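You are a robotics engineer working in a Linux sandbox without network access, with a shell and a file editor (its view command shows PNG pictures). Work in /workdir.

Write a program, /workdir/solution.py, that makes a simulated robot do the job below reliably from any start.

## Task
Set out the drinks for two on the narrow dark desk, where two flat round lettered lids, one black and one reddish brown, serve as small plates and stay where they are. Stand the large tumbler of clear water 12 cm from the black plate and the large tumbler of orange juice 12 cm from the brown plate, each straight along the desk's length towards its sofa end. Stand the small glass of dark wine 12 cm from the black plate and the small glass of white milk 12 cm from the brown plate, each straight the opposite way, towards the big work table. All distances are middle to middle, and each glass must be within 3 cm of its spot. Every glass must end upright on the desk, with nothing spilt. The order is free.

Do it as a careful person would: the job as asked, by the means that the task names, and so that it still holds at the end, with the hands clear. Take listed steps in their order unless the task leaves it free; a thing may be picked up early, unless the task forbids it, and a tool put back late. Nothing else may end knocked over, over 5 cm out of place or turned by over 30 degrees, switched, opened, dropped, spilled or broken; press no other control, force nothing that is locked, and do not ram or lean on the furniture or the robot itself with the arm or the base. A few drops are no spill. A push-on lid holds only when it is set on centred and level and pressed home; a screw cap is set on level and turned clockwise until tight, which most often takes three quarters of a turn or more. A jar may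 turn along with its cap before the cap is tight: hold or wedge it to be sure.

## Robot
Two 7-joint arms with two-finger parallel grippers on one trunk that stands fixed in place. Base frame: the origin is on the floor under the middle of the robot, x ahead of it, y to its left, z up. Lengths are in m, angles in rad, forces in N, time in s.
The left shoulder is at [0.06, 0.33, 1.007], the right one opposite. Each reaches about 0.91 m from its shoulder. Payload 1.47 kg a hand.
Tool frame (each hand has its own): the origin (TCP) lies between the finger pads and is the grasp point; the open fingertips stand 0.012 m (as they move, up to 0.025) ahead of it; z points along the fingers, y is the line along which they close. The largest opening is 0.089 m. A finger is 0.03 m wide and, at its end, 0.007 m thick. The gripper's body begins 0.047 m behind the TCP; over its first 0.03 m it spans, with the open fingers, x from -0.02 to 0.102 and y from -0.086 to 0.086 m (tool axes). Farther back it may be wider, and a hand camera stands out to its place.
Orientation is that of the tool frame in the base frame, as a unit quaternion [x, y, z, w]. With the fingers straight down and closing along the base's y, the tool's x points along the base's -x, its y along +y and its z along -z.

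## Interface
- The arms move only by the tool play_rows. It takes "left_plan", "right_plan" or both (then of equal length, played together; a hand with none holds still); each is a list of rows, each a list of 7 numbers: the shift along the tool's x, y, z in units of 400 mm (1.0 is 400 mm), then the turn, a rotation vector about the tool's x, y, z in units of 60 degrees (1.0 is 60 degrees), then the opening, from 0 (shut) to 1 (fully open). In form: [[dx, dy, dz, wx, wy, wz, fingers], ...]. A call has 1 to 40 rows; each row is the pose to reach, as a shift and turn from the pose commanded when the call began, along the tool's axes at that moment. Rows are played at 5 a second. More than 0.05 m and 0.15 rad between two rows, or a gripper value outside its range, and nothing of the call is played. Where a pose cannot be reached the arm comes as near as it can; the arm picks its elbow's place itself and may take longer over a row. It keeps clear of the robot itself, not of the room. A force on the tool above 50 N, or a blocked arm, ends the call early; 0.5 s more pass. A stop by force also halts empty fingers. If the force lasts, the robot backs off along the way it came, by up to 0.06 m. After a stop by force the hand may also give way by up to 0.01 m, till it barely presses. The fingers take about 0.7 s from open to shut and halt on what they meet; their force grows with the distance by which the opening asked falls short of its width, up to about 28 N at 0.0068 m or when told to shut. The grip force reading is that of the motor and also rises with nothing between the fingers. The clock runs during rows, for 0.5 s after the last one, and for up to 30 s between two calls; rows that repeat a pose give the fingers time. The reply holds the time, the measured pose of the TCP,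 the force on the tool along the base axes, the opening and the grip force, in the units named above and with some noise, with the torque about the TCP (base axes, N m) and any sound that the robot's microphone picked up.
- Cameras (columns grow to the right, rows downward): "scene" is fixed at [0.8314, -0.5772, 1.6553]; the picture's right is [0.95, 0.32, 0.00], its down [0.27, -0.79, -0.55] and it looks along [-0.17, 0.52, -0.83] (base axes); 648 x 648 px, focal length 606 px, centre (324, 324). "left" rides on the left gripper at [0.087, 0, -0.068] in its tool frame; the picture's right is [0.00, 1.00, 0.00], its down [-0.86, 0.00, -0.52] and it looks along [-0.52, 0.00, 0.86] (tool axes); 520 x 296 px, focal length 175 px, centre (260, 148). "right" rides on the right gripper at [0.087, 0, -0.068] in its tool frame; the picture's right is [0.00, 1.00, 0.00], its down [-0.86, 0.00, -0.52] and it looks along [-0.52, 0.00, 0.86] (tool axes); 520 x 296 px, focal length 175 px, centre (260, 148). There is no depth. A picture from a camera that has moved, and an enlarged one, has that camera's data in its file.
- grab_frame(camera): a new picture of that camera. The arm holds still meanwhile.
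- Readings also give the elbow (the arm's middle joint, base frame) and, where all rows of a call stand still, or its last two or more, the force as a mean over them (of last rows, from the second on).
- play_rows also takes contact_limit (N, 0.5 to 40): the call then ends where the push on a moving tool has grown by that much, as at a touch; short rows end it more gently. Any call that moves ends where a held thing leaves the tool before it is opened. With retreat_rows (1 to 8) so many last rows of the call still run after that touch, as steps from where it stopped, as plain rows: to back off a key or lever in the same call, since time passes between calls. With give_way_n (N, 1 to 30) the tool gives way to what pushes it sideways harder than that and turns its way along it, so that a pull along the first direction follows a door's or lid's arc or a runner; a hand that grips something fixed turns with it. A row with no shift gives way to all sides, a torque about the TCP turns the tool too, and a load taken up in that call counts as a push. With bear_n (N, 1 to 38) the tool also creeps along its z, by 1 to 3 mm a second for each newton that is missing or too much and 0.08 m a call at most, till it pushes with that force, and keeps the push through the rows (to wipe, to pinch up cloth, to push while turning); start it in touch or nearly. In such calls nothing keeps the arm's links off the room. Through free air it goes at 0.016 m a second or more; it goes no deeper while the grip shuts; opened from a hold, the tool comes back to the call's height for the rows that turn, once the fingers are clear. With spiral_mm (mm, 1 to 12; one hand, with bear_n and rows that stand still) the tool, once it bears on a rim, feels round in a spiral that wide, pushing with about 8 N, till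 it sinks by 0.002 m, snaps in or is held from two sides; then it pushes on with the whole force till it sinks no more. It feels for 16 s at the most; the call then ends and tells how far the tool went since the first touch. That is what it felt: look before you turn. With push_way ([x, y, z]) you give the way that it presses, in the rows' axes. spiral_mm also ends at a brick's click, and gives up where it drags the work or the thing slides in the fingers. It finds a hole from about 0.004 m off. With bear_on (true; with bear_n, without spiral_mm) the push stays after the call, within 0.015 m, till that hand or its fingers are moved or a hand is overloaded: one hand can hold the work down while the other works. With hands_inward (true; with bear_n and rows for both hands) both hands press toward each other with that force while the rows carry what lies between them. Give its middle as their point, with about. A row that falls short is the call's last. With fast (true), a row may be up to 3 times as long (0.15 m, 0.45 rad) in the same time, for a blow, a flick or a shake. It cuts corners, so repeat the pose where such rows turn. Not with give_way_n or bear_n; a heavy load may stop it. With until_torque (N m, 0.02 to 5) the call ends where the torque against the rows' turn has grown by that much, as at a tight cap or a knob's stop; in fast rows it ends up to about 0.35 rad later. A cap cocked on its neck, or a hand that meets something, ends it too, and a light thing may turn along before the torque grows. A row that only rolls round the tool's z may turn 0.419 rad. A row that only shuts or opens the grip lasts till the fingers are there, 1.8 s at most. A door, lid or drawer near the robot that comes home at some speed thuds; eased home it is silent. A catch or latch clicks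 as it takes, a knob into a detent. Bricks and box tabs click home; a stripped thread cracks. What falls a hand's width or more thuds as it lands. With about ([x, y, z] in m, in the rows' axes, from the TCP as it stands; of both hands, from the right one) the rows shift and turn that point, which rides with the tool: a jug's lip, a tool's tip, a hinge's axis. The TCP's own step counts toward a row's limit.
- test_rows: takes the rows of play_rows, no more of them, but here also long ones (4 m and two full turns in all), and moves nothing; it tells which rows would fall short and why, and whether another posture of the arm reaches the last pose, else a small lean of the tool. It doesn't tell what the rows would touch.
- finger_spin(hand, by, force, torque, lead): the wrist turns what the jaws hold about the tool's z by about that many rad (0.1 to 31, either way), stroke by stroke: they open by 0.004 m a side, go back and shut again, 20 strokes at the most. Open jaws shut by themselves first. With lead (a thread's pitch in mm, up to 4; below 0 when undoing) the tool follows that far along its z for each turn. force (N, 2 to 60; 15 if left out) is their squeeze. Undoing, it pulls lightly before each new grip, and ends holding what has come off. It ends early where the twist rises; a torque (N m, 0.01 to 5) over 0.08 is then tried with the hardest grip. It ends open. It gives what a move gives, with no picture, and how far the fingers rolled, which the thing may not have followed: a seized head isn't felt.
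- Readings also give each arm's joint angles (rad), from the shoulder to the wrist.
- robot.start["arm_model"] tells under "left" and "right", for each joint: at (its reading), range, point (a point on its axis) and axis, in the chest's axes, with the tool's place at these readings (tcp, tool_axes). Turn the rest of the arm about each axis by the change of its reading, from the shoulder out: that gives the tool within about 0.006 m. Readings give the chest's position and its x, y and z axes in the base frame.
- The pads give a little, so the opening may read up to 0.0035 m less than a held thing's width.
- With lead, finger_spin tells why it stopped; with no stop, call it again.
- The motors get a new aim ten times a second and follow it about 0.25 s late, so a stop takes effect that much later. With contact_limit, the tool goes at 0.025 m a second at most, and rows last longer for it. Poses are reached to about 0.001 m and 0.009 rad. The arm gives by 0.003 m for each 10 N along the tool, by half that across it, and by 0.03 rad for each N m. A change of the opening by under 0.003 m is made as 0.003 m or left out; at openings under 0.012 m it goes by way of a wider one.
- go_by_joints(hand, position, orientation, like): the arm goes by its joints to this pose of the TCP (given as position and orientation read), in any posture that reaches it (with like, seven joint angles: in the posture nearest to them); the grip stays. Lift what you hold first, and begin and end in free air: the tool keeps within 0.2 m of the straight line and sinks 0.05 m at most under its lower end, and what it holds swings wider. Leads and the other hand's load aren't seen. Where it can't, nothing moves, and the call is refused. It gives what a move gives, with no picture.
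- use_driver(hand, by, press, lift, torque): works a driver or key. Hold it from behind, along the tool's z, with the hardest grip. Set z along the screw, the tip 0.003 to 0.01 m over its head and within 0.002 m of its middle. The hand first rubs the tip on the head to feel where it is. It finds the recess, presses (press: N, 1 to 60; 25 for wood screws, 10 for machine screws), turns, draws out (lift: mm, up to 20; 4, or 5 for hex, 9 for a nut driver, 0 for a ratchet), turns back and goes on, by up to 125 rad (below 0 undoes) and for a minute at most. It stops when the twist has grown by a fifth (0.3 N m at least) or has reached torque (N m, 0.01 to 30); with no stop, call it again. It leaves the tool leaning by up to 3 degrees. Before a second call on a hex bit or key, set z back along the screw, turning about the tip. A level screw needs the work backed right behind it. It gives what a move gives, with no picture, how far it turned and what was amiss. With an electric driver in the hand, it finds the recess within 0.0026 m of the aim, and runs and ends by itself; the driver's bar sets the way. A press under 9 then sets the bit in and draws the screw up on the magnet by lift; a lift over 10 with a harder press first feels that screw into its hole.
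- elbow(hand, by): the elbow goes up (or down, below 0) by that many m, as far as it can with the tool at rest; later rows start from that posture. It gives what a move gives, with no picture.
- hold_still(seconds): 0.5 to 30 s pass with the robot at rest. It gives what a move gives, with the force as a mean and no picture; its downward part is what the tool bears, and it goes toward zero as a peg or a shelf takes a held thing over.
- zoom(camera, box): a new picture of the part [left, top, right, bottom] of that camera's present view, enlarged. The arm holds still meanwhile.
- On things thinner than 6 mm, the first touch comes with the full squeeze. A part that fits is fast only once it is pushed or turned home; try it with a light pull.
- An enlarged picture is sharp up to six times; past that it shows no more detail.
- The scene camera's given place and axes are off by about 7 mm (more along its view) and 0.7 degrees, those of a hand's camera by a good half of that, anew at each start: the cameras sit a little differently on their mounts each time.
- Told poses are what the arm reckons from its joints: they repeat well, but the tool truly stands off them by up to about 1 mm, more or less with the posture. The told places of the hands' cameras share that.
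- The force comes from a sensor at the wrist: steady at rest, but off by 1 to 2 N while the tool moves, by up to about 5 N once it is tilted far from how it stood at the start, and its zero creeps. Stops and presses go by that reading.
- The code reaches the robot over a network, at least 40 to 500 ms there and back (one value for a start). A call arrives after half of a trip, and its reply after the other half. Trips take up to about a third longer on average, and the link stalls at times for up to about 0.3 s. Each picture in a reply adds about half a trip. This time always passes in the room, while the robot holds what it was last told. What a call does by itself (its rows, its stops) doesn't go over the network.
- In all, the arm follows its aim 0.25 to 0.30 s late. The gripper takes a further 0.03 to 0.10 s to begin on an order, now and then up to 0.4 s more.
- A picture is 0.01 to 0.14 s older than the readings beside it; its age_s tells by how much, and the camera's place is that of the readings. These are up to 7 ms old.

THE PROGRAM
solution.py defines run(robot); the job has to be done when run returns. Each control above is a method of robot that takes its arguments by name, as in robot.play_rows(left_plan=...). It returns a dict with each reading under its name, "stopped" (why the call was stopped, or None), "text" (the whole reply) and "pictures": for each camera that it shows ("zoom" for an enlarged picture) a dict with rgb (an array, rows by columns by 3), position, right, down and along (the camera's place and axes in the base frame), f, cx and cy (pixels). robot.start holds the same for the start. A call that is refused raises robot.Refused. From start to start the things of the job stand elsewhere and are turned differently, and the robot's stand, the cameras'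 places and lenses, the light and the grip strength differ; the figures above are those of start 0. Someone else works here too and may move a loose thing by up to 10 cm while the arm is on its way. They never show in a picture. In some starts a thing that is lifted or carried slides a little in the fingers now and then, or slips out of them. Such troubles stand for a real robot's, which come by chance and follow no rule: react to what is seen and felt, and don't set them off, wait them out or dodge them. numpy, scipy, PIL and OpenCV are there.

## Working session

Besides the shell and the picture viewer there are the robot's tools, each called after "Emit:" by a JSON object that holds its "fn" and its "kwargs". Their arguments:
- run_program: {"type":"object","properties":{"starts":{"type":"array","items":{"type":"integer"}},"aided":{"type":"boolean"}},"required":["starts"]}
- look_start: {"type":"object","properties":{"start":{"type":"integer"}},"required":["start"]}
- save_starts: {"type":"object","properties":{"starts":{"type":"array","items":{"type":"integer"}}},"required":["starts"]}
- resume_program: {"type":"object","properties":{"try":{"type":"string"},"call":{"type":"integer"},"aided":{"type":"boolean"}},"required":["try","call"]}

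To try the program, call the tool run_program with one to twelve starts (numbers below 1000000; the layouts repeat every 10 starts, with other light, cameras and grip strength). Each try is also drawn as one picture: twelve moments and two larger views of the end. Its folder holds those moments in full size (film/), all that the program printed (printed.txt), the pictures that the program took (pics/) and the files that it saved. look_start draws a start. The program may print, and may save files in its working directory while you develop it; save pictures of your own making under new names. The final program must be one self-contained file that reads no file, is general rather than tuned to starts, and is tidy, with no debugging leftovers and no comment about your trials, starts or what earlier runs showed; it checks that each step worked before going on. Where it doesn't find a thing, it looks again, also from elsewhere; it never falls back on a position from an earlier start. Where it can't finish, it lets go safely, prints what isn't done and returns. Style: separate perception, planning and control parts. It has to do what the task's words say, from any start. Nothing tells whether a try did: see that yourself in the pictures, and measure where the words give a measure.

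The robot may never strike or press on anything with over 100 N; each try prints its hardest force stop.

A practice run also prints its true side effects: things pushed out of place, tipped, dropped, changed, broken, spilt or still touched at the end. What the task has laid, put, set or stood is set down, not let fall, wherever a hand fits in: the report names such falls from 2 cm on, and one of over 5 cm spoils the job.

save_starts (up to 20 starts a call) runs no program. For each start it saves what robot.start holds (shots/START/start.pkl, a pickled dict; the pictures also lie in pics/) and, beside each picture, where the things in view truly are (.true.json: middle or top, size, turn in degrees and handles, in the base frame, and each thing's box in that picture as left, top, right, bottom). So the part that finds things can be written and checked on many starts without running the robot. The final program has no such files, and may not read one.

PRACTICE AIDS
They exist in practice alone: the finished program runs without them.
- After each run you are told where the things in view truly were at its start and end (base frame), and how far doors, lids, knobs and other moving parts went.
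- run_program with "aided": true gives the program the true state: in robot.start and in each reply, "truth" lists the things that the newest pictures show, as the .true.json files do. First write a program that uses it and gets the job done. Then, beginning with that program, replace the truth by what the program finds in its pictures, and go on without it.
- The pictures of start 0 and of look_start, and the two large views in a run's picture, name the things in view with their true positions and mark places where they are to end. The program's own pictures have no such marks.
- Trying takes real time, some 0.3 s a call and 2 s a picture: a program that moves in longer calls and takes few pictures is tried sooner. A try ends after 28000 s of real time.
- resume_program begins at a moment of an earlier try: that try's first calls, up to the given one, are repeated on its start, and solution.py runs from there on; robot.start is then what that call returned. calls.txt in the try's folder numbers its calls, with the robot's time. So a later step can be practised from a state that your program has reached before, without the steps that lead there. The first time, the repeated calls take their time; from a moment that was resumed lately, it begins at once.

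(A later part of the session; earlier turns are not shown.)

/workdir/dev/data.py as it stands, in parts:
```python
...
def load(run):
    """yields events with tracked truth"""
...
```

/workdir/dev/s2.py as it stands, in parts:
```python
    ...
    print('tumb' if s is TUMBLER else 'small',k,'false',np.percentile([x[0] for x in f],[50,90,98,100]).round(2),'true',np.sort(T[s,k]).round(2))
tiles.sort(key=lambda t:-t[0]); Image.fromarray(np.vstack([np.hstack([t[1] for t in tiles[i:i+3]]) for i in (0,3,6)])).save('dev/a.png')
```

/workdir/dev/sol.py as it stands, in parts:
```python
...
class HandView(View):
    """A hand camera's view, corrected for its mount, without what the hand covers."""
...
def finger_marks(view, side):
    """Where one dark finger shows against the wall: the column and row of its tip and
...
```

Emit:
{"fn": "run_program", "kwargs": {"starts": [30,31,32,33,34,35,36,37,38,39], "aided": true}}

```text
start 30: the program ran to its end; ended at 338 s after 217 calls; force stops 0; side effects: none; picture: runs/010_start30/film.png
truly, at the start (base frame, m): tumbler middle [0.637, 0.023, 0.786], turned 69.0 degrees; narrow desk top top [0.73, 0.0, 0.74], turned 180.0 degrees; tumbler middle [0.621, -0.171, 0.786], turned -59.0 degrees; crystal candle holder middle [0.608, 0.278, 0.769], turned -82.0 degrees; crystal candle holder middle [0.821, 0.034, 0.769], turned -177.0 degrees; desk drawer middle [0.676, -0.151, 0.673], slid to 0.0 (shut 0.0, open 0.3)
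truly, at the end (base frame, m): tumbler middle [0.821, 0.168, 0.786], turned 85.0 degrees; narrow desk top top [0.73, 0.0, 0.74], turned 180.0 degrees; tumbler middle [0.84, -0.422, 0.786], turned -83.0 degrees; crystal candle holder middle [0.822, 0.405, 0.769], turned -72.0 degrees; crystal candle holder middle [0.836, -0.18, 0.769], turned 166.0 degrees
truly, parts that move: desk drawer slides from 0 (shut) to 300 (open) mm: 0 at the start, 0 to 0 on the way, 0 at the end; speaker power key slides from 0 (shut) to 2 (open) mm: -0 at the start, -0 to -0 on the way, -0 at the end; speaker play key slides from 0 (shut) to 2 (open) mm: -0 at the start, -0 to -0 on the way, -0 at the end; speaker volume down key slides from 0 (shut) to 2 (open) mm: -0 at the start, -0 to -0 on the way, -0 at the end
All four drinks stand on their spots.

start 31: the program ran to its end; ended at 939 s after 570 calls; force stops 0; side effects: none; picture: runs/010_start31/film.png
truly, at the start (base frame, m): tumbler middle [0.634, 0.118, 0.786], turned 135.0 degrees; narrow desk top top [0.73, 0.05, 0.74], turned 180.0 degrees; tumbler middle [0.662, -0.364, 0.786], turned 28.0 degrees; crystal candle holder middle [0.856, 0.326, 0.769], turned -169.0 degrees; crystal candle holder middle [0.642, -0.035, 0.769], turned -99.0 degrees; polish tin lid middle [0.674, 0.251, 0.744], turned 180.0 degrees; desk drawer middle [0.676, -0.101, 0.673], slid to 0.0 (shut 0.0, open 0.3)
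truly, at the end (base frame, m): tumbler middle [0.673, 0.135, 0.786], turned 138.0 degrees; narrow desk top top [0.73, 0.05, 0.74], turned 180.0 degrees; tumbler middle [0.661, -0.363, 0.786], turned 27.0 degrees; crystal candle holder middle [0.674, 0.374, 0.769], turned -164.0 degrees; crystal candle holder middle [0.642, -0.035, 0.769], turned -99.0 degrees
truly, parts that move: desk drawer slides from 0 (shut) to 300 (open) mm: 0 at the start, 0 to 0 on the way, 0 at the end; speaker power key slides from 0 (shut) to 2 (open) mm: -0 at the start, -0 to -0 on the way, -0 at the end; speaker play key slides from 0 (shut) to 2 (open) mm: -0 at the start, -0 to -0 on the way, -0 at the end; speaker volume down key slides from 0 (shut) to 2 (open) mm: -0 at the start, -0 to -0 on the way, -0 at the end; speaker volume up key slides from 0 (shut) to 2 (open) mm: -0 at the start, -0 to -0 on the way, -0 at the end
king again after trouble with the juice: the right hand did not reach its pose (stopped in row 5 (right hand): the force on the tool changed by as much as was asked; the commanded pose now lies on the row's line, as far along as the tool got)
Looking again after trouble with the juice: the right hand did not reach its pose (stopped in row 6 (right hand): the force on the tool changed by as much as was asked; the commanded pose now lies on the row's line, as far along as the tool got)
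Looking again after trouble with the juice: the right hand did not reach its pose (stopped in row 5 (right hand): the force on the tool changed by as much as was asked; the commanded pose now lies on the row's line, as far along as the tool got)
Looking again after trouble with the juice: the right hand did not reach its pose (stopped in row 5 (right hand): the force on the tool changed by as much as was asked; the commanded pose now lies on the row's line, as far along as the tool got)
Looking again after trouble with the juice: the right hand did not reach its pose (stopped in row 6 (right hand): the force on the tool changed by as much as was asked; the commanded pose now lies on the row's line, as far along as the tool got)
Looking again after trouble with the juice: the right hand did not reach its pose (stopped in row 6 (right hand): the force on the tool changed by as much as was asked; the commanded pose now lies on the row's line, as far along as the tool got)
Looking again after trouble with the juice: the right hand did not reach its pose (stopped in row 5 (right hand): the force on the tool changed by as much as was asked; the commanded pose now lies on the row's line, as far along as the tool got)
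Looking again after trouble with the juice: the right hand did not reach its pose (stopped in row 5 (right hand): the force on the tool changed by as much as was asked; the commanded pose now lies on the row's line, as far along as the tool got)
Looking again after trouble with the juice: the right hand did not reach its pose (stopped in row 6 (right hand): the force on the tool changed by as much as was asked; the commanded pose now lies on the row's line, as far along as the tool got)
Looking again after trouble with the juice: the right hand did not reach its pose (stopped in row 6 (right hand): the force on the tool changed by as much as was asked; the commanded pose now lies on the row's line, as far along as the tool got)
Not done: juice, milk (too many attempts).

start 32: the program ran to its end; ended at 380 s after 216 calls; force stops 0; side effects: none; picture: runs/010_start32/film.png
truly, at the start (base frame, m): tumbler middle [0.435, 0.68, 0.786], turned -45.0 degrees; narrow desk top top [0.516, 0.516, 0.74], turned -135.0 degrees; tumbler middle [0.66, 0.238, 0.786], turned -92.0 degrees; crystal candle holder middle [0.305, 0.647, 0.769], turned -163.0 degrees; crystal candle holder middle [0.513, 0.425, 0.769], turned -25.0 degrees; polish tin lid middle [0.611, 0.662, 0.744], turned -135.0 degrees; desk drawer middle [0.585, 0.372, 0.673], slid to 0.0 (shut 0.0, open 0.3)
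truly, at the end (base frame, m): tumbler middle [0.697, 0.577, 0.786], turned -66.0 degrees; narrow desk top top [0.516, 0.516, 0.74], turned -135.0 degrees; tumbler middle [0.849, 0.291, 0.786], turned -86.0 degrees; crystal candle holder middle [0.526, 0.746, 0.769], turned 138.0 degrees; crystal candle holder middle [0.681, 0.458, 0.769], turned -25.0 degrees
truly, parts that move: desk drawer slides from 0 (shut) to 300 (open) mm: 0 at the start, 0 to 0 on the way, 0 at the end; speaker power key slides from 0 (shut) to 2 (open) mm: -0 at the start, -0 to -0 on the way, -0 at the end
All four drinks stand on their spots.

start 33: the program ran to its end; ended at 335 s after 203 calls; force stops 0; side effects: none; picture: runs/010_start33/film.png
truly, at the start (base frame, m): tumbler middle [0.807, -0.086, 0.786], turned 12.0 degrees; narrow desk top top [0.78, 0.0, 0.74], turned 180.0 degrees; tumbler middle [0.76, -0.355, 0.786], turned -64.0 degrees; crystal candle holder middle [0.673, 0.236, 0.769], turned -164.0 degrees; crystal candle holder middle [0.841, -0.194, 0.769], turned 172.0 degrees; wax tin lid middle [0.679, -0.236, 0.744], turned 180.0 degrees; polish tin lid middle [0.793, 0.217, 0.744], turned 180.0 degrees
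truly, at the end (base frame, m): tumbler middle [0.792, 0.096, 0.786], turned 25.0 degrees; narrow desk top top [0.78, 0.0, 0.74], turned 180.0 degrees; tumbler middle [0.677, -0.356, 0.786], turned -64.0 degrees; crystal candle holder middle [0.794, 0.338, 0.769], turned -154.0 degrees; crystal candle holder middle [0.681, -0.115, 0.769], turned -179.0 degrees
truly, parts that move: desk drawer slides from 0 (shut) to 300 (open) mm: 0 at the start, 0 to 0 on the way, 0 at the end; speaker power key slides from 0 (shut) to 2 (open) mm: -0 at the start, -0 to -0 on the way, -0 at the end; speaker play key slides from 0 (shut) to 2 (open) mm: -0 at the start, -0 to -0 on the way, -0 at the end; speaker volume down key slides from 0 (shut) to 2 (open) mm: -0 at the start, -0 to -0 on the way, -0 at the end
All four drinks stand on their spots.

start 34: the program ran to its end; ended at 399 s after 259 calls; force stops 0; side effects: none; picture: runs/010_start34/film.png
truly, at the start (base frame, m): tumbler middle [0.708, -0.137, 0.786], turned -24.0 degrees; narrow desk top top [0.73, 0.0, 0.74], turned -180.0 degrees; tumbler middle [0.625, -0.387, 0.786], turned 21.0 degrees; crystal candle holder middle [0.612, 0.159, 0.769], turned 42.0 degrees; crystal candle holder middle [0.76, -0.017, 0.769], turned -3.0 degrees; wax tin lid middle [0.833, -0.231, 0.744], turned -180.0 degrees; desk drawer middle [0.676, -0.15, 0.673], slid to 0.0 (shut 0.0, open 0.3)
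truly, at the end (base frame, m): tumbler middle [0.898, 0.128, 0.786], turned -9.0 degrees; narrow desk top top [0.73, 0.0, 0.74], turned -180.0 degrees; tumbler middle [0.834, -0.353, 0.786], turned 25.0 degrees; crystal candle holder middle [0.912, 0.369, 0.769], turned 61.0 degrees; crystal candle holder middle [0.833, -0.111, 0.769], turned -11.0 degrees
truly, parts that move: desk drawer slides from 0 (shut) to 300 (open) mm: 0 at the start, 0 to 0 on the way, 0 at the end; speaker power key slides from 0 (shut) to 2 (open) mm: -0 at the start, -0 to -0 on the way, -0 at the end; speaker play key slides from 0 (shut) to 2 (open) mm: -0 at the start, -0 to -0 on the way, -0 at the end; speaker volume down key slides from 0 (shut) to 2 (open) mm: -0 at the start, -0 to -0 on the way, -0 at the end
Looking again after trouble with the water: something may have been moved into its way
All four drinks stand on their spots.

start 35: the program ran to its end; ended at 414 s after 259 calls; force stops 0; side effects: none; picture: runs/010_start35/film.png
truly, at the start (base frame, m): tumbler middle [0.564, 0.032, 0.786], turned -19.0 degrees; narrow desk top top [0.73, 0.05, 0.74], turned 180.0 degrees; tumbler middle [0.645, -0.199, 0.786], turned -111.0 degrees; crystal candle holder middle [0.618, 0.276, 0.769], turned 137.0 degrees; crystal candle holder middle [0.579, -0.314, 0.769], turned 66.0 degrees
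truly, at the end (base frame, m): tumbler middle [0.774, 0.218, 0.786], turned 3.0 degrees; narrow desk top top [0.73, 0.05, 0.74], turned 180.0 degrees; tumbler middle [0.753, -0.154, 0.786], turned -121.0 degrees; crystal candle holder middle [0.775, 0.457, 0.769], turned 157.0 degrees; crystal candle holder middle [0.751, 0.084, 0.769], turned 97.0 degrees
truly, parts that move: desk drawer slides from 0 (shut) to 300 (open) mm: 0 at the start, 0 to 0 on the way, 0 at the end; speaker play key slides from 0 (shut) to 2 (open) mm: -0 at the start, -0 to -0 on the way, -0 at the end; speaker power key slides from 0 (shut) to 2 (open) mm: -0 at the start, -0 to -0 on the way, -0 at the end; speaker volume down key slides from 0 (shut) to 2 (open) mm: -0 at the start, -0 to -0 on the way, -0 at the end; speaker volume up key slides from 0 (shut) to 2 (open) mm: -0 at the start, -0 to -0 on the way, -0 at the end
Looking again after trouble with the juice: the hand does not bear its weight
All four drinks stand on their spots.

start 36: the program ran to its end; ended at 322 s after 193 calls; force stops 0; side effects: none; picture: runs/010_start36/film.png
truly, at the start (base frame, m): tumbler middle [0.713, -0.139, 0.786], turned 16.0 degrees; narrow desk top top [0.73, -0.05, 0.74], turned 180.0 degrees; tumbler middle [0.612, -0.42, 0.786], turned 171.0 degrees; crystal candle holder middle [0.574, 0.147, 0.769], turned 91.0 degrees; crystal candle holder middle [0.709, -0.246, 0.769], turned -165.0 degrees
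truly, at the end (base frame, m): tumbler middle [0.718, -0.099, 0.786], turned 19.0 degrees; narrow desk top top [0.73, -0.05, 0.74], turned 180.0 degrees; tumbler middle [0.761, -0.465, 0.786], turned 169.0 degrees; crystal candle holder middle [0.716, 0.142, 0.769], turned 95.0 degrees; crystal candle holder middle [0.763, -0.225, 0.769], turned -140.0 degrees
truly, parts that move: desk drawer slides from 0 (shut) to 300 (open) mm: 0 at the start, 0 to 0 on the way, 0 at the end; speaker power key slides from 0 (shut) to 2 (open) mm: -0 at the start, -0 to -0 on the way, -0 at the end; speaker play key slides from 0 (shut) to 2 (open) mm: -0 at the start, -0 to -0 on the way, -0 at the end
All four drinks stand on their spots.

start 37: the program ran to its end; ended at 375 s after 206 calls; force stops 0; side effects: none; picture: runs/010_start37/film.png
truly, at the start (base frame, m): tumbler middle [0.814, 0.195, 0.786], turned 29.0 degrees; narrow desk top top [0.73, 0.05, 0.74], turned 180.0 degrees; tumbler middle [0.636, -0.101, 0.786], turned 12.0 degrees; crystal candle holder middle [0.619, 0.35, 0.769], turned 104.0 degrees; crystal candle holder middle [0.558, 0.079, 0.769], turned 74.0 degrees
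truly, at the end (base frame, m): tumbler middle [0.83, 0.227, 0.786], turned 31.0 degrees; narrow desk top top [0.73, 0.05, 0.74], turned 180.0 degrees; tumbler middle [0.774, -0.343, 0.786], turned -12.0 degrees; crystal candle holder middle [0.829, 0.467, 0.769], turned 113.0 degrees; crystal candle holder middle [0.773, -0.103, 0.769], turned 52.0 degrees
truly, parts that move: desk drawer slides from 0 (shut) to 300 (open) mm: 0 at the start, 0 to 0 on the way, 0 at the end; speaker power key slides from 0 (shut) to 2 (open) mm: -0 at the start, -0 to -0 on the way, -0 at the end; speaker play key slides from 0 (shut) to 2 (open) mm: -0 at the start, -0 to -0 on the way, -0 at the end; speaker volume down key slides from 0 (shut) to 2 (open) mm: -0 at the start, -0 to -0 on the way, -0 at the end; speaker volume up key slides from 0 (shut) to 2 (open) mm: -0 at the start, -0 to -0 on the way, -0 at the end
All four drinks stand on their spots.

start 38: the program ran to its end; ended at 347 s after 209 calls; force stops 0; side effects: none; picture: runs/010_start38/film.png
truly, at the start (base frame, m): tumbler middle [0.731, -0.093, 0.786], turned -47.0 degrees; narrow desk top top [0.73, -0.05, 0.74], turned 180.0 degrees; tumbler middle [0.638, -0.432, 0.786], turned 70.0 degrees; crystal candle holder middle [0.618, 0.19, 0.769], turned -35.0 degrees; crystal candle holder middle [0.644, -0.25, 0.769], turned -135.0 degrees
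truly, at the end (base frame, m): tumbler middle [0.878, 0.128, 0.786], turned -31.0 degrees; narrow desk top top [0.73, -0.05, 0.74], turned 180.0 degrees; tumbler middle [0.743, -0.418, 0.786], turned 73.0 degrees; crystal candle holder middle [0.878, 0.37, 0.769], turned -18.0 degrees; crystal candle holder middle [0.745, -0.178, 0.769], turned -130.0 degrees
truly, parts that move: desk drawer slides from 0 (shut) to 300 (open) mm: 0 at the start, 0 to 0 on the way, 0 at the end; speaker power key slides from 0 (shut) to 2 (open) mm: -0 at the start, -0 to -0 on the way, -0 at the end; speaker play key slides from 0 (shut) to 2 (open) mm: -0 at the start, -0 to -0 on the way, -0 at the end
All four drinks stand on their spots.

start 39: the program ran to its end; ended at 421 s after 207 calls; force stops 0; side effects: none; picture: runs/010_start39/film.png
truly, at the start (base frame, m): tumbler middle [0.614, 0.178, 0.786], turned 178.0 degrees; narrow desk top top [0.73, 0.05, 0.74], turned 180.0 degrees; tumbler middle [0.638, -0.215, 0.786], turned 7.0 degrees; crystal candle holder middle [0.712, 0.368, 0.769], turned -47.0 degrees; crystal candle holder middle [0.553, -0.045, 0.769], turned -145.0 degrees; desk drawer middle [0.676, -0.101, 0.673], slid to 0.0 (shut 0.0, open 0.3); wax tin lid middle [0.781, -0.1, 0.744], turned 180.0 degrees
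truly, at the end (base frame, m): tumbler middle [0.872, 0.082, 0.786], turned 172.0 degrees; narrow desk top top [0.73, 0.05, 0.74], turned 180.0 degrees; tumbler middle [0.781, -0.223, 0.786], turned 4.0 degrees; crystal candle holder middle [0.871, 0.319, 0.769], turned -51.0 degrees; crystal candle holder middle [0.777, 0.014, 0.769], turned -150.0 degrees
truly, parts that move: desk drawer slides from 0 (shut) to 300 (open) mm: 0 at the start, 0 to 0 on the way, 0 at the end; speaker power key slides from 0 (shut) to 2 (open) mm: -0 at the start, -0 to -0 on the way, -0 at the end; speaker play key slides from 0 (shut) to 2 (open) mm: -0 at the start, -0 to -0 on the way, -0 at the end; speaker volume down key slides from 0 (shut) to 2 (open) mm: -0 at the start, -0 to -0 on the way, -0 at the end; speaker volume up key slides from 0 (shut) to 2 (open) mm: -0 at the start, -0 to -0 on the way, -0 at the end
All four drinks stand on their spots.
```

```bash
cd /workdir && python dev/ana.py runs/010_start31 | cut -c1-260; cat dev/show.py; head -c 1500 runs/010_start31/printed.txt
```

```text
== runs/010_start31
  47 water l 15: loc 1.7 loc 2.7 close 76.8 W-1.3 W-2.2 open@20.2
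  94 wine  l 25: loc 1.2 loc 1.0 close 62.1 W1.9 [h17 t0] W1.8 [h19 t0] W1.9 [h17 t0] W1.9 W1.9 STOP(touch) W-2.4 open@-0.3
 159 water r 15: loc 7.1 STOP(touch)
 197 water l 25: loc 1.1 loc 2.3 close 77.1 W3.8 [h19 t1] W3.9 W3.9 STOP(touch) W0.7 STOP(touch) W-1.7 open@-0.2
 255 juice r 35: loc 6.5 STOP(touch)
 293 juice r 45: loc 7.1 STOP(touch)
 331 juice r 55: loc 6.5 STOP(touch)
 369 juice r 35: loc 7.1 STOP(touch)
 407 juice r 45: loc 6.5 STOP(touch)
 445 juice r 55: loc 6.6 STOP(touch)
 483 juice r 35: loc 6.3 STOP(touch)
 521 juice r 25: loc 6.2 STOP(touch)
 559 juice r 45: loc 6.0 STOP(touch)
 597 juice r 55: loc 7.2 STOP(touch)
 635 juice r 35: loc 7.2 STOP(touch)
 673 juice r 25: loc 7.1 STOP(touch)
 711 juice r 45: loc 7.2 STOP(touch)
 749 juice r 55: loc 7.3 STOP(touch)
 787 juice r 35: loc 7.4 STOP(touch)
 825 juice r 25: loc 7.4 STOP(touch)
import sys,pickle,numpy as np; sys.path.insert(0,'dev')
from sol import *
np.set_printoptions(precision=3,suppress=True,linewidth=200)
L=pickle.load(open(sys.argv[1]+'/log.pkl','rb'))
for i,e in enumerate(L):
    k=e['kind']
    if k=='call':
        r=e['reply']; kw=e['kw']; n=e['name']
        if n in('grab_frame','zoom'): continue
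        if n=='test_rows': print(i,n,r['text'][:100]); continue
        side=kw.get('hand') or ('left' if 'left_plan' in kw else 'right' if 'right_plan' in kw else side)
        a=Arm.__new__(Arm); a.side=side; a.readings=r; p=a.pose
        if len(sys.argv)>2 and p[2]>0.95 and not r['stopped'] and n!='go_by_joints': continue
        print(i,'%.1f'%r['clock'],n[:5],side[0],len(kw.get(side+'_plan',[])),np.round(p[:3],4),np.degrees(p[3:]).round(1),'w %.4f'%r[side+'_width'],'F',r.get(side+'_mean force') or r[side+'_contact_force'],'J',np.round(r[side+'_joint angles'],1),'el %.2f'%r[side+'_elbow'][2],(r['stopped'] or '')[:60])
    elif k=='view': pass
    elif k=='move': print(i,'MOVE',e['move'] and e['move'][:4],'t %.1f'%e['time'])
    elif k=='refused': print(i,e)
    else: print(i,k,e['args'] if k=='locate' else '',e['result'])
Looking again after trouble with the water: the hand does not bear its weight
Looking again after trouble with the water: the right hand did not reach its pose (stopped in row 6 (right hand): the force on the tool changed by as much as was asked; the commanded pose now lies on the row's line, as far along as the tool got)
Looking again after trouble with the juice: the right hand did not reach its pose (stopped in row 5 (right hand): the force on the tool changed by as much as was asked; the commanded pose now lies on the row's line, as far along as the tool got)
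Looking again after trouble with the juice: the right hand did not reach its pose (stopped in row 5 (right hand): the force on the tool changed by as much as was asked; the commanded pose now lies on the row's line, as far along as the tool got)
Looking again after trouble with the juice: the right hand did not reach its pose (stopped in row 4 (right hand): the force on the tool changed by as much as was asked; the commanded pose now lies on the row's line, as far along as the tool got)
Looking again after trouble with the juice: the right hand did not reach its pose (stopped in row 5 (right hand): the force on the tool changed by as much as was asked; the commanded pose now lies on the row's line, as far along as the tool got)
Looking again after trouble with the juice: the right hand did not reach its pose (stopped in row 5 (right hand): the force on the tool changed by as much as was asked; the commanded pose now 
```

View /workdir/runs/010_start31/film.png

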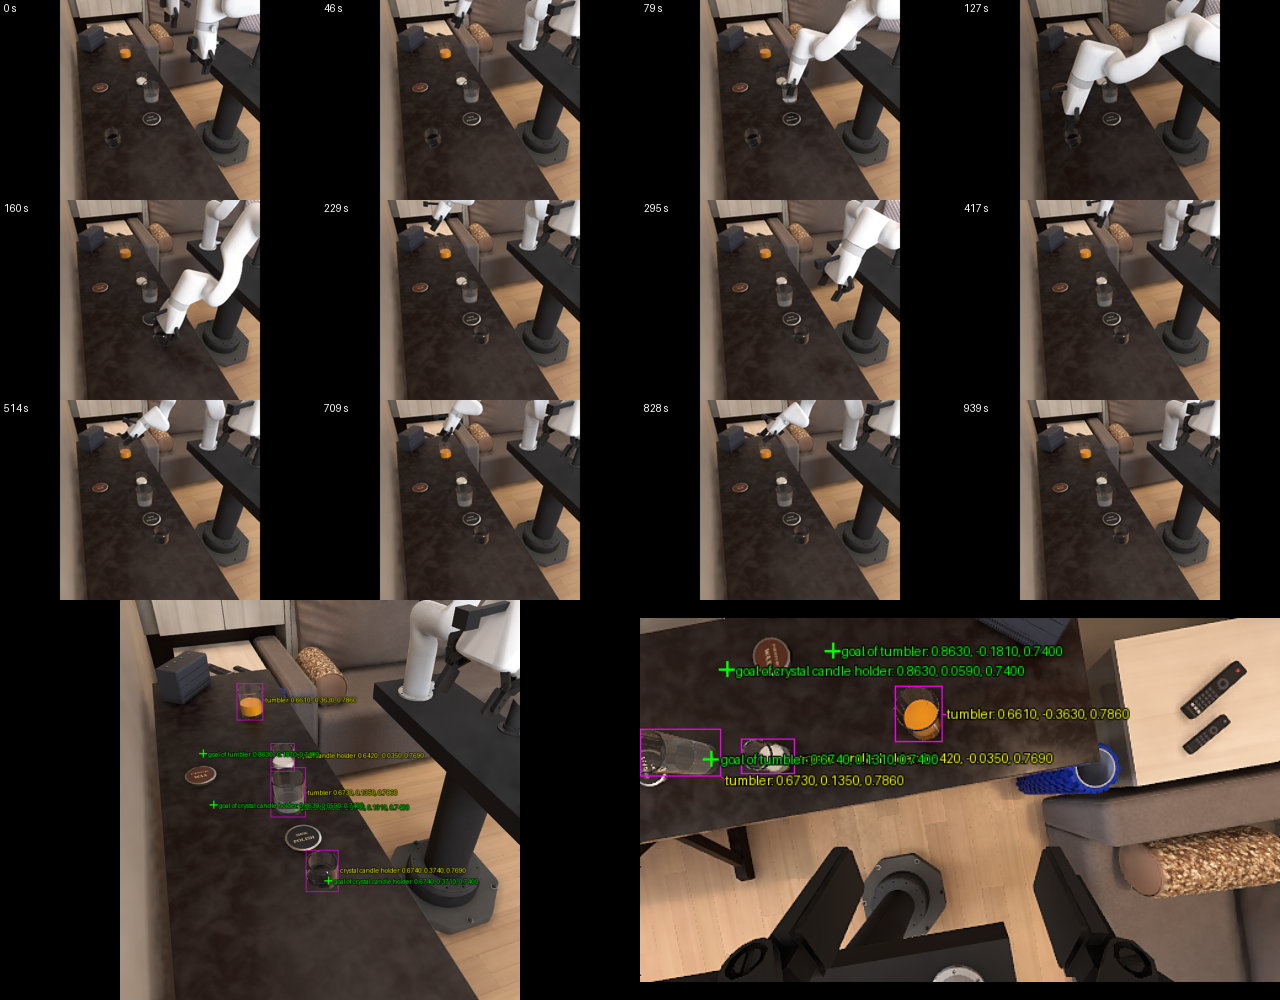

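```bash
cd /workdir && cat > dev/m1.py <<'E'
import sys; sys.path.insert(0,'dev')
from data import *
np.set_printoptions(precision=1,suppress=True,linewidth=200)
tiles=[]
for run in sys.argv[1:]:
    L=pickle.load(open(run+'/log.pkl','rb'))
    for i,e in enumerate(L):
        if e['kind']=='view' and 'prepare' in e['by']:
            v=HandView(*e['args']); r=L[i+1]['result']; print(run[-2:],i,None if r is None else r*1e3,v.rgb.shape,'%.0f'%v.focal)
            im=v.rgb.copy()
            for s in(-1,1):
                m=finger_marks(v,s)
                if m is not None:
                    c=v.centre+v.focal*m[:2]; cv2.circle(im,tuple(np.rint(c).astype(int).tolist()),3,(0,255,0),1); x=int(v.centre[0]+v.focal*m[2]); cv2.line(im,(x,0),(x,400),(255,0,0),1)
            cv2.putText(im,run[-2:]+' %s'%(r is not None),(3,15),0,.6,(255,0,0)); tiles.append(cv2.resize(im,(520,296)))
while len(tiles)%3: tiles.append(tiles[0]*0)
Image.fromarray(np.vstack([np.hstack(tiles[i:i+3]) for i in range(0,len(tiles),3)])).save('dev/a.png')
E
python dev/m1.py runs/010_start3[0-4]; python dev/ana.py runs/010_start3[02-9] | cut -c1-220
```

```text
30 3 [ 3.8  4.  -5.8 -1.7  1.1  0.2] (296, 520, 3) 349
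30 8 [-3.3  0.1  5.   1.1  0.   0.4] (296, 520, 3) 349
31 3 [-0.2 -0.6 -2.2 -1.8 -0.6  0.4] (296, 520, 3) 349
31 8 None (296, 520, 3) 349
31 12 None (296, 520, 3) 349
31 16 None (296, 520, 3) 349
32 4 [-0.4  0.   2.2  0.2 -0.3 -0.8] (296, 520, 3) 349
32 9 [ 5.8  0.  -6.8 -2.7  1.1  4.3] (296, 520, 3) 349
33 3 [-3.7  1.  -4.9  1.  -0.9 -1.7] (296, 520, 3) 349
33 8 [ 5.1 -1.8 -4.1 -2.4  1.3  2.2] (296, 520, 3) 349
34 3 None (296, 520, 3) 349
34 7 None (296, 520, 3) 349
34 11 None (296, 520, 3) 349
34 16 [ 0.   1.3 -4.9 -0.7 -0.4 -0.3] (296, 520, 3) 349
== runs/010_start30
  39 wine  l 15: loc 2.0 loc 2.0 close 60.5 W2.1 [h17 t1] W1.9 [h18 t1] W1.4 [h18 t3] W1.7 [h17 t4] W1.8 W1.8 STOP(touch) W-1.6 open@1.4
 109 water l 25: loc 0.6 loc 1.6 close 78.3 W3.9 [h19 t0] W4.2 [h19 t0] W3.8 [h19 t0] W3.8 [h19 t0] W3.9 W3.9 STOP(touch) W0.3 W-4.0 open@-1.0
 181 juice r 25: loc 2.9 loc 2.0 close 77.3 W4.0 [h19 t1] W4.0 [h18 t0] W3.9 [h18 t0] W3.8 [h18 t1] W4.0 [h18 t1] W3.9 W3.9 STOP(touch) W0.3 STOP(touch) W-1.4 open@-0.5
 259 milk  r 45: loc 3.9 loc 2.1 close 61.5 W2.0 [h17 t0] W2.0 [h18 t0] W2.1 [h18 t0] W2.0 W2.0 STOP(touch) W-1.5 open@4.1
== runs/010_start32
  40 juice l 25: loc 0.6 loc 0.7 close 78.4 W3.9 [h17 t0] W3.9 [h19 t0] W3.9 [h17 t0] W3.9 W3.9 STOP(touch) W0.3 STOP(touch) W-1.5 open@0.4
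 108 milk  l 15: loc 0.6 loc 2.0 close 62.0 W1.8 [h19 t0] W1.8 [h19 t1] W1.8 [h19 t0] W1.7 W1.7 STOP(touch) W-1.9 open@-1.2
 173 water l 55: loc 0.8 loc 1.7 close 79.2 W4.1 [h17 t0] W4.0 [h17 t0] W4.0 [h17 t0] W4.0 [h17 t0] W4.1 [h18 t0] W4.1 W4.1 STOP(touch) W-1.6 open@0.0
 248 wine  l 45: loc 0.8 loc 0.6 close 61.6 W1.9 [h18 t0] W2.0 [h18 t0] W2.1 [h17 t1] W2.1 [h18 t0] W2.0 [h18 t0] W2.2 W2.2 STOP(touch) W-2.2 open@-0.3
== runs/010_start33
  39 wine  l 15: loc 2.1 loc 1.1 close 60.5 W1.9 [h16 t0] W2.0 [h17 t1] W1.8 [h17 t0] W2.0 W2.0 STOP(touch) W-2.1 open@0.4
 104 water l 45: loc 2.8 loc 1.5 close 78.8 W3.8 [h16 t1] W3.8 [h18 t0] W3.6 [h18 t0] W4.2 W4.3 STOP(touch) W-1.8 open@0.7
 169 juice r 15: loc 0.6 loc 0.6 close 78.3 W4.3 [h17 t1] W4.6 [h17 t0] W4.4 W4.4 STOP(touch) W1.0 STOP(touch) W0.6 STOP(touch) open@-0.2
 234 milk  r 25: loc 3.1 loc 1.8 close 61.6 W2.0 [h17 t1] W2.0 [h17 t0] W2.1 [h17 t1] W2.3 W2.2 STOP(touch) W-1.3 open@0.1
== runs/010_start34
  47 water l 55: loc 3.8 loc 3.0 close 79.2 W4.0 [h16 t0] W3.8 [h17 t1] W3.8 [h18 t0] W4.0 [h17 t0] W3.7 [h17 t1] W4.0 [h17 t0] W3.8 [h17 t0] W3.8 STOP(touch) W-1.5 open@0.9
 130 wine  l 55: loc 4.8 loc 5.4 close 61.2 W1.7 [h18 t1] W1.4 [h18 t1] W1.5 [h18 t0] W1.7 [h18 t0] W1.3 [h18 t0] W1.3 W1.3 STOP(touch) W-1.7 open@-0.9
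 205 water l 55: loc 4.7 loc 3.8 close 78.8 W4.2 [h15 t1] W4.1 W4.1 STOP(touch) W-1.0 open@1.5
 261 juice r 25: loc 0.9 loc 0.9 close 77.2 W4.0 [h17 t1] W4.0 [h18 t1] W3.8 [h17 t1] W4.0 W4.0 STOP(touch) W0.5 STOP(touch) W-1.6 open@1.3
 329 milk  r 25: loc 2.0 loc 1.4 close 61.6 W2.0 [h17 t0] W1.8 [h18 t0] W1.8 W1.8 STOP(touch) W-2.2 open@0.0
== runs/010_start35
  39 water l 15: loc 1.3 loc 2.0 close 78.3 W3.8 [h19 t0] W4.1 [h18 t0] W3.8 [h18 t0] W3.9 [h19 t0] W3.5 W3.6 STOP(touch) W0.3 STOP(touch) W0.2 STOP(touch) open@-0.8
 114 wine  l 15: loc 2.2 loc 1.1 close 61.9 W1.6 [h19 t0] W2.1 [h19 t1] W1.7 [h18 t0] W1.8 [h18 t0] W1.8 W1.8 STOP(touch) W-1.5 open@-0.4
 185 juice r 15: loc 1.9 loc 0.9 close 77.5 W4.0 [h18 t0] W-3.1 W-3.0 open@19.9
 237 juice r 25: loc 2.0 loc 0.2 close 78.7 W4.4 [h18 t0] W4.0 [h18 t0] W4.1 W4.1 STOP(touch) W0.4 STOP(touch) W-1.6 open@0.2
 300 milk  r 35: loc 2.3 loc 1.4 close 61.9 W1.7 [h17 t1] W1.5 [h18 t0] W1.9 [h18 t1] W1.8 [h18 t0] W1.7 [h18 t0] W1.8 [h18 t0] W1.6 [h18 t1] W1.9 W1.8 STOP(touch) W-2.0 open@2.2
== runs/010_start36
  39 wine  l 15: loc 2.1 loc 1.9 close 61.4 W2.0 [h18 t0] W1.5 [h18 t0] W1.7 W1.7 STOP(touch) W-2.3 open@0.3
  99 water l 25: loc 2.1 loc 3.0 close 79.4 W4.1 [h17 t0] W4.1 W4.1 STOP(touch) W-0.7 open@0.4
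 154 juice r 15: loc 1.5 loc 2.1 close 76.8 W3.8 [h18 t0] W3.7 [h18 t1] W3.8 [h18 t0] W3.8 W3.8 STOP(touch) W0.2 STOP(touch) W0.1 STOP(touch) open@-0.1
 224 milk  r 35: loc 2.0 loc 0.7 close 61.4 W1.7 [h17 t0] W1.7 [h18 t1] W1.8 W1.8 STOP(touch) W-2.2 open@0.0
== runs/010_start37
  39 water l 25: loc 0.8 loc 0.9 close 79.2 W4.0 [h17 t0] W3.7 W3.7 STOP(touch) W-1.5 open@0.2
  94 wine  l 25: loc 1.3 loc 1.3 close 60.8 W1.8 [h17 t0] W1.7 [h18 t0] W1.9 [h18 t0] W1.7 [h18 t0] W1.7 W1.7 STOP(touch) W-2.0 open@-0.3
 164 juice r 15: loc 1.0 loc 1.0 close 78.4 W4.1 [h17 t0] W4.0 [h17 t0] W4.0 [h17 t0] W4.0 [h17 t0] W4.0 W3.9 STOP(touch) W0.7 STOP(touch) W-1.6 open@0.2
 237 milk  r 15: loc 1.5 loc 2.3 close 61.6 W2.1 [h16 t0] W1.8 [h17 t0] W1.9 [h18 t0] W1.8 [h17 t0] W1.7 W1.7 STOP(touch) W-2.1 open@0.1
== runs/010_start38
  39 wine  l 35: loc 1.3 loc 1.5 close 62.0 W2.0 [h18 t0] W2.0 [h18 t0] W2.1 [h18 t0] W1.7 [h18 t0] W1.8 [h19 t0] W1.8 W1.7 STOP(touch) W-2.1 open@0.7
 114 water l 45: loc 1.0 loc 1.2 close 79.2 W4.0 [h16 t0] W3.9 [h15 t1] W3.9 [h14 t1] W3.9 [h15 t0] W3.9 W3.9 STOP(touch) W-1.3 open@2.4
 184 juice r 15: loc 1.4 loc 1.0 close 77.2 W3.6 [h18 t0] W3.9 [h17 t0] W4.1 W4.1 STOP(touch) W0.6 STOP(touch) W0.4 STOP(touch) open@-2.4
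 249 milk  r 15: loc 2.6 loc 1.6 close 62.0 W1.8 [h17 t0] W1.9 [h18 t0] W1.7 W1.7 STOP(touch) W-2.0 open@0.0
== runs/010_start39
  39 water l 45: loc 1.8 loc 1.6 close 79.2 W4.0 [h13 t2] W3.8 [h13 t2] W4.0 [h13 t2] W4.1 [h13 t2] W4.1 W4.1 STOP(touch) W-1.8 open@7.0
 109 wine  l 35: loc 3.0 loc 1.3 close 61.4 W1.9 [h18 t1] W1.8 [h19 t1] W1.8 [h19 t1] W1.8 W1.9 STOP(touch) W-2.2 open@0.2
 174 juice r 15: loc 1.1 loc 1.5 close 77.7 W3.9 [h18 t0] W4.0 [h18 t0] W4.0 W4.0 STOP(touch) W0.4 STOP(touch) W0.2 open@-0.7
 238 milk  r 25: loc 3.8 loc 1.8 close 61.1 W2.1 [h17 t1] W1.9 [h17 t2] W1.7 [h18 t2] W2.0 [h17 t6] W2.0 W2.0 STOP(touch) W-1.7 open@3.5
```

View /workdir/dev/a.png

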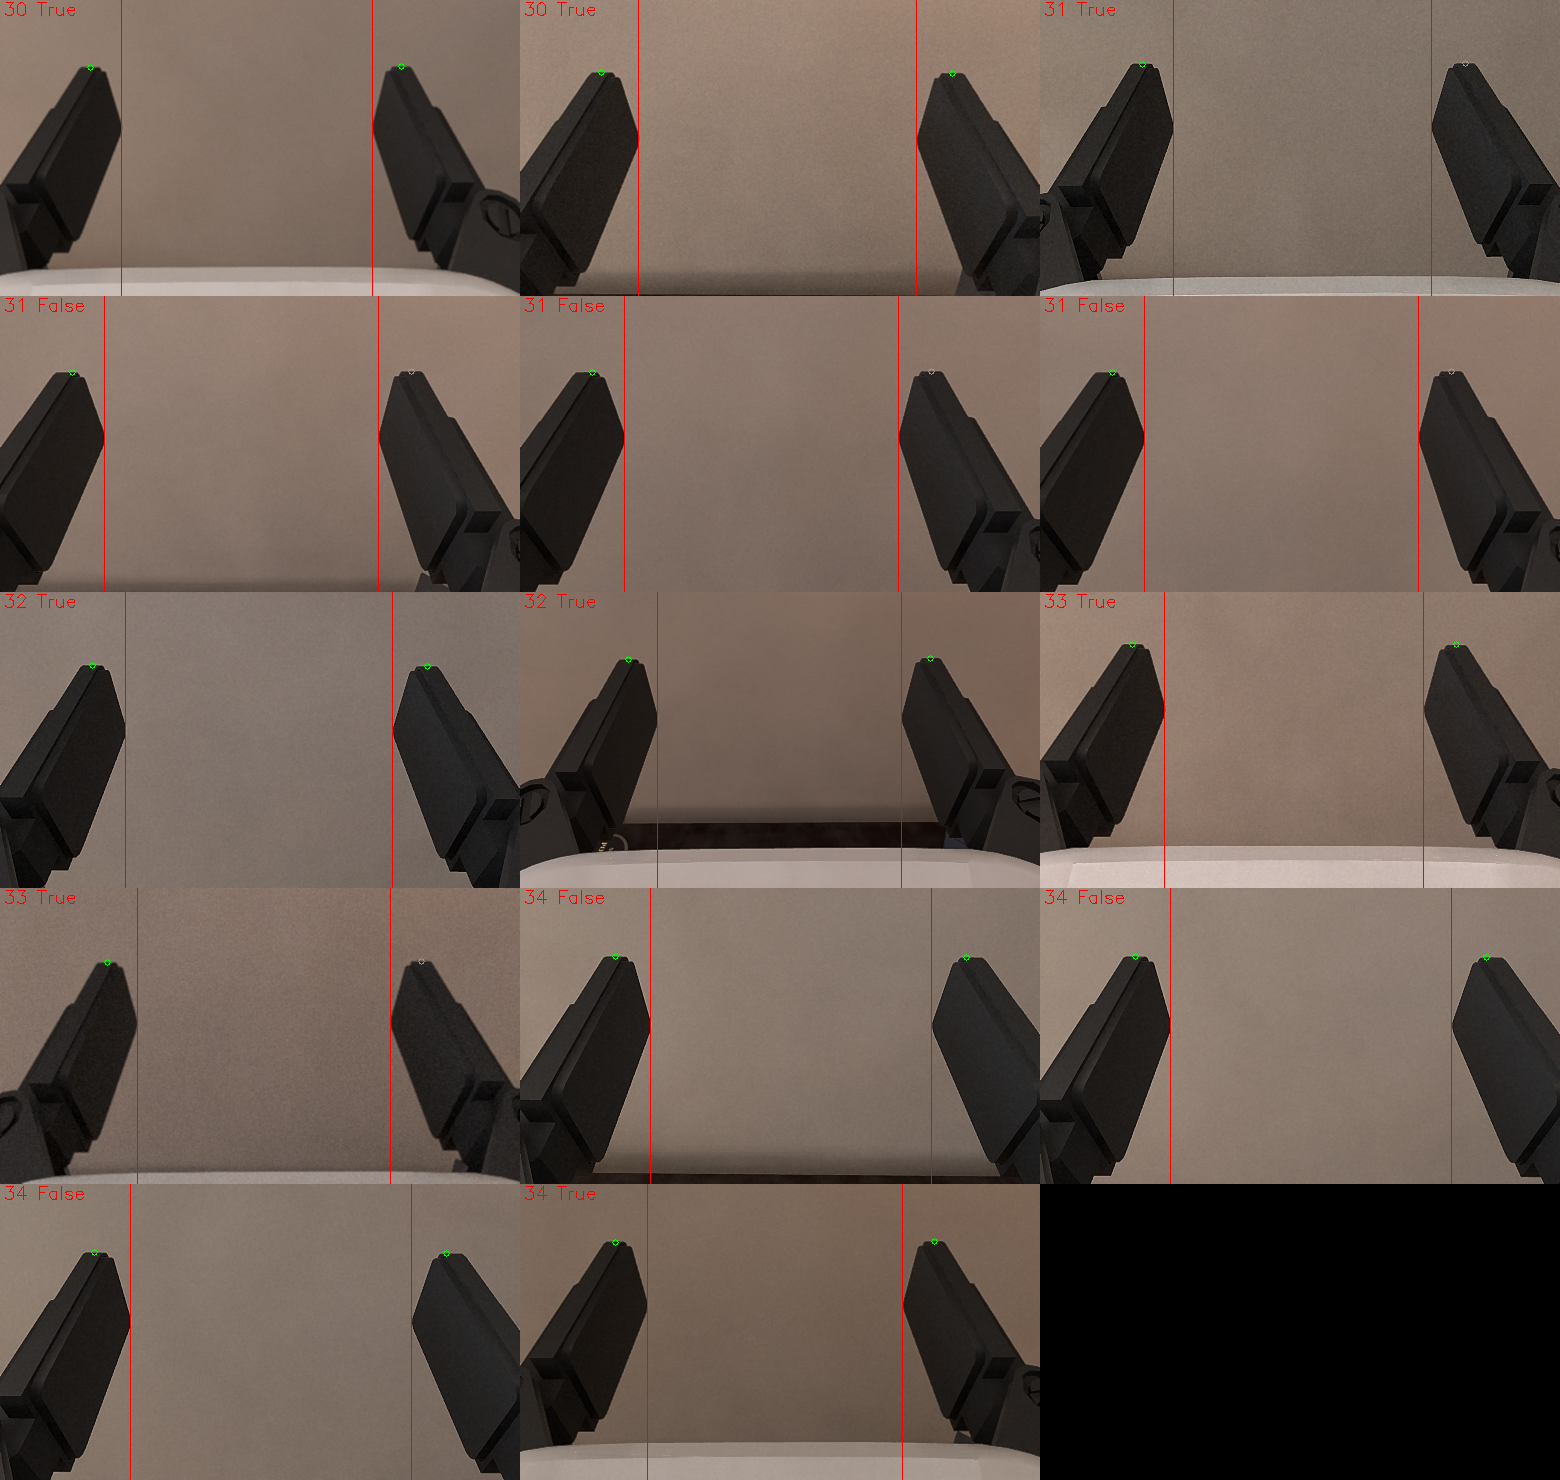

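```bash
cd /workdir && python - <<'E'
import sys; sys.path.insert(0,'dev')
from data import *
np.set_printoptions(precision=3,suppress=True,linewidth=200)
L=load('runs/010_start31')
for i,e in enumerate(L):
    if e['kind']=='move' and e['move']: held=e['move'][1]; side=e['move'][2]
    if e['kind']=='call' and e['reply']['stopped'] and e['kw'].get('contact_limit')==4.0:
        r=e['reply']; R=Rotation.from_quat(r[side+'_orientation']).as_matrix(); p=np.array(r[side+'_position'])
        pr=L[i-1]['reply']
        dM=np.array(r[side+'_moment'])-pr[side+'_moment']; dF=np.array(r[side+'_contact_force'])-pr[side+'_contact_force']
        h=np.cross(R[:,1],[0,0,1.])
        print(i,held,'z %.3f'%p[2],'glass y in tool %.1f'%(1e3*(e['T'][held]-p)@R[:,1]),'dF',dF,'dM.h %.3f'%(dM@h), 'lever %.3f'%((dM@h)/dF[2]))
print(r['text'])
E
```

```text
166 water z 0.847 glass y in tool 6.5 dF [ 0.3 -1.1 -0.3] dM.h 0.038 lever -0.128
262 juice z 0.851 glass y in tool 6.5 dF [-0.2 -0.3 -0.3] dM.h -0.042 lever 0.140
300 juice z 0.852 glass y in tool 5.5 dF [-0.3 -1.  -0.3] dM.h 0.058 lever -0.195
338 juice z 0.852 glass y in tool 6.7 dF [ 0.8 -0.6  0.3] dM.h 0.001 lever 0.003
376 juice z 0.851 glass y in tool 6.3 dF [-0.1  0.2  0.2] dM.h 0.020 lever 0.100
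414 juice z 0.851 glass y in tool 4.9 dF [-0.5 -1.1  0.2] dM.h 0.001 lever 0.005
452 juice z 0.851 glass y in tool 4.6 dF [-0.4  0.2  0.5] dM.h 0.062 lever 0.124
490 juice z 0.851 glass y in tool 6.4 dF [ 0.  -0.8  0.1] dM.h -0.011 lever -0.110
528 juice z 0.847 glass y in tool 5.5 dF [-0.2 -1.6  0.2] dM.h 0.020 lever 0.102
566 juice z 0.850 glass y in tool 4.8 dF [ 0.  -1.3  1. ] dM.h 0.080 lever 0.080
604 juice z 0.852 glass y in tool 6.4 dF [ 0.1 -0.5  1.3] dM.h -0.005 lever -0.004
642 juice z 0.849 glass y in tool 5.7 dF [-0.5 -0.1 -0.6] dM.h -0.005 lever 0.008
680 juice z 0.847 glass y in tool 4.7 dF [-0.3 -0.8 -0.7] dM.h -0.031 lever 0.044
718 juice z 0.852 glass y in tool 6.3 dF [-0.9  0.1  0.6] dM.h 0.068 lever 0.113
756 juice z 0.851 glass y in tool 4.7 dF [-0.6 -1.7 -0.7] dM.h -0.014 lever 0.020
794 juice z 0.851 glass y in tool 7.2 dF [-0.3  0.5  1.4] dM.h 0.020 lever 0.014
832 juice z 0.848 glass y in tool 6.6 dF [-0.6 -0.6  0.1] dM.h 0.031 lever 0.314
clock: 911.5
left_position: [0.4552, 0.3991, 1.121]
left_orientation: [0.963, 0.084, 0.255, -0.023]
left_contact_force: [1.6, -0.2, 0.3]
left_moment: [0.01, 0.24, 0.08]
left_width: 0.0888
left_grip_force: 0.0
left_joint angles: [-1.639, -1.229, 0.717, 2.271, 1.112, 1.564, -0.834]
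left_elbow: [0.1121, 0.07, 1.1418]
right_position: [0.6589, -0.3563, 0.8482]
right_orientation: [0.977, -0.024, 0.213, 0.005]
right_contact_force: [-1.1, -0.5, 1.0]
right_moment: [-0.05, 0.01, -0.04]
right_width: 0.0888
right_grip_force: 0.2
right_joint angles: [0.197, 0.38, -0.229, 2.098, 0.269, 0.25, -0.195]
right_elbow: [0.215, -0.311, 1.2601]
right joints allow a turn about the tool's z of: [3.84, -3.84]
chest position: [-0.0002, 0.0, 1.007]
chest axes: [[1.0, 0.0, 0.0], [0.0, 1.0, 0.0], [0.0, 0.0, 1.0]]
stopped in row 6 (right hand): the force on the tool changed by as much as was asked; the commanded pose now lies on the row's line, as far along as the tool got
```

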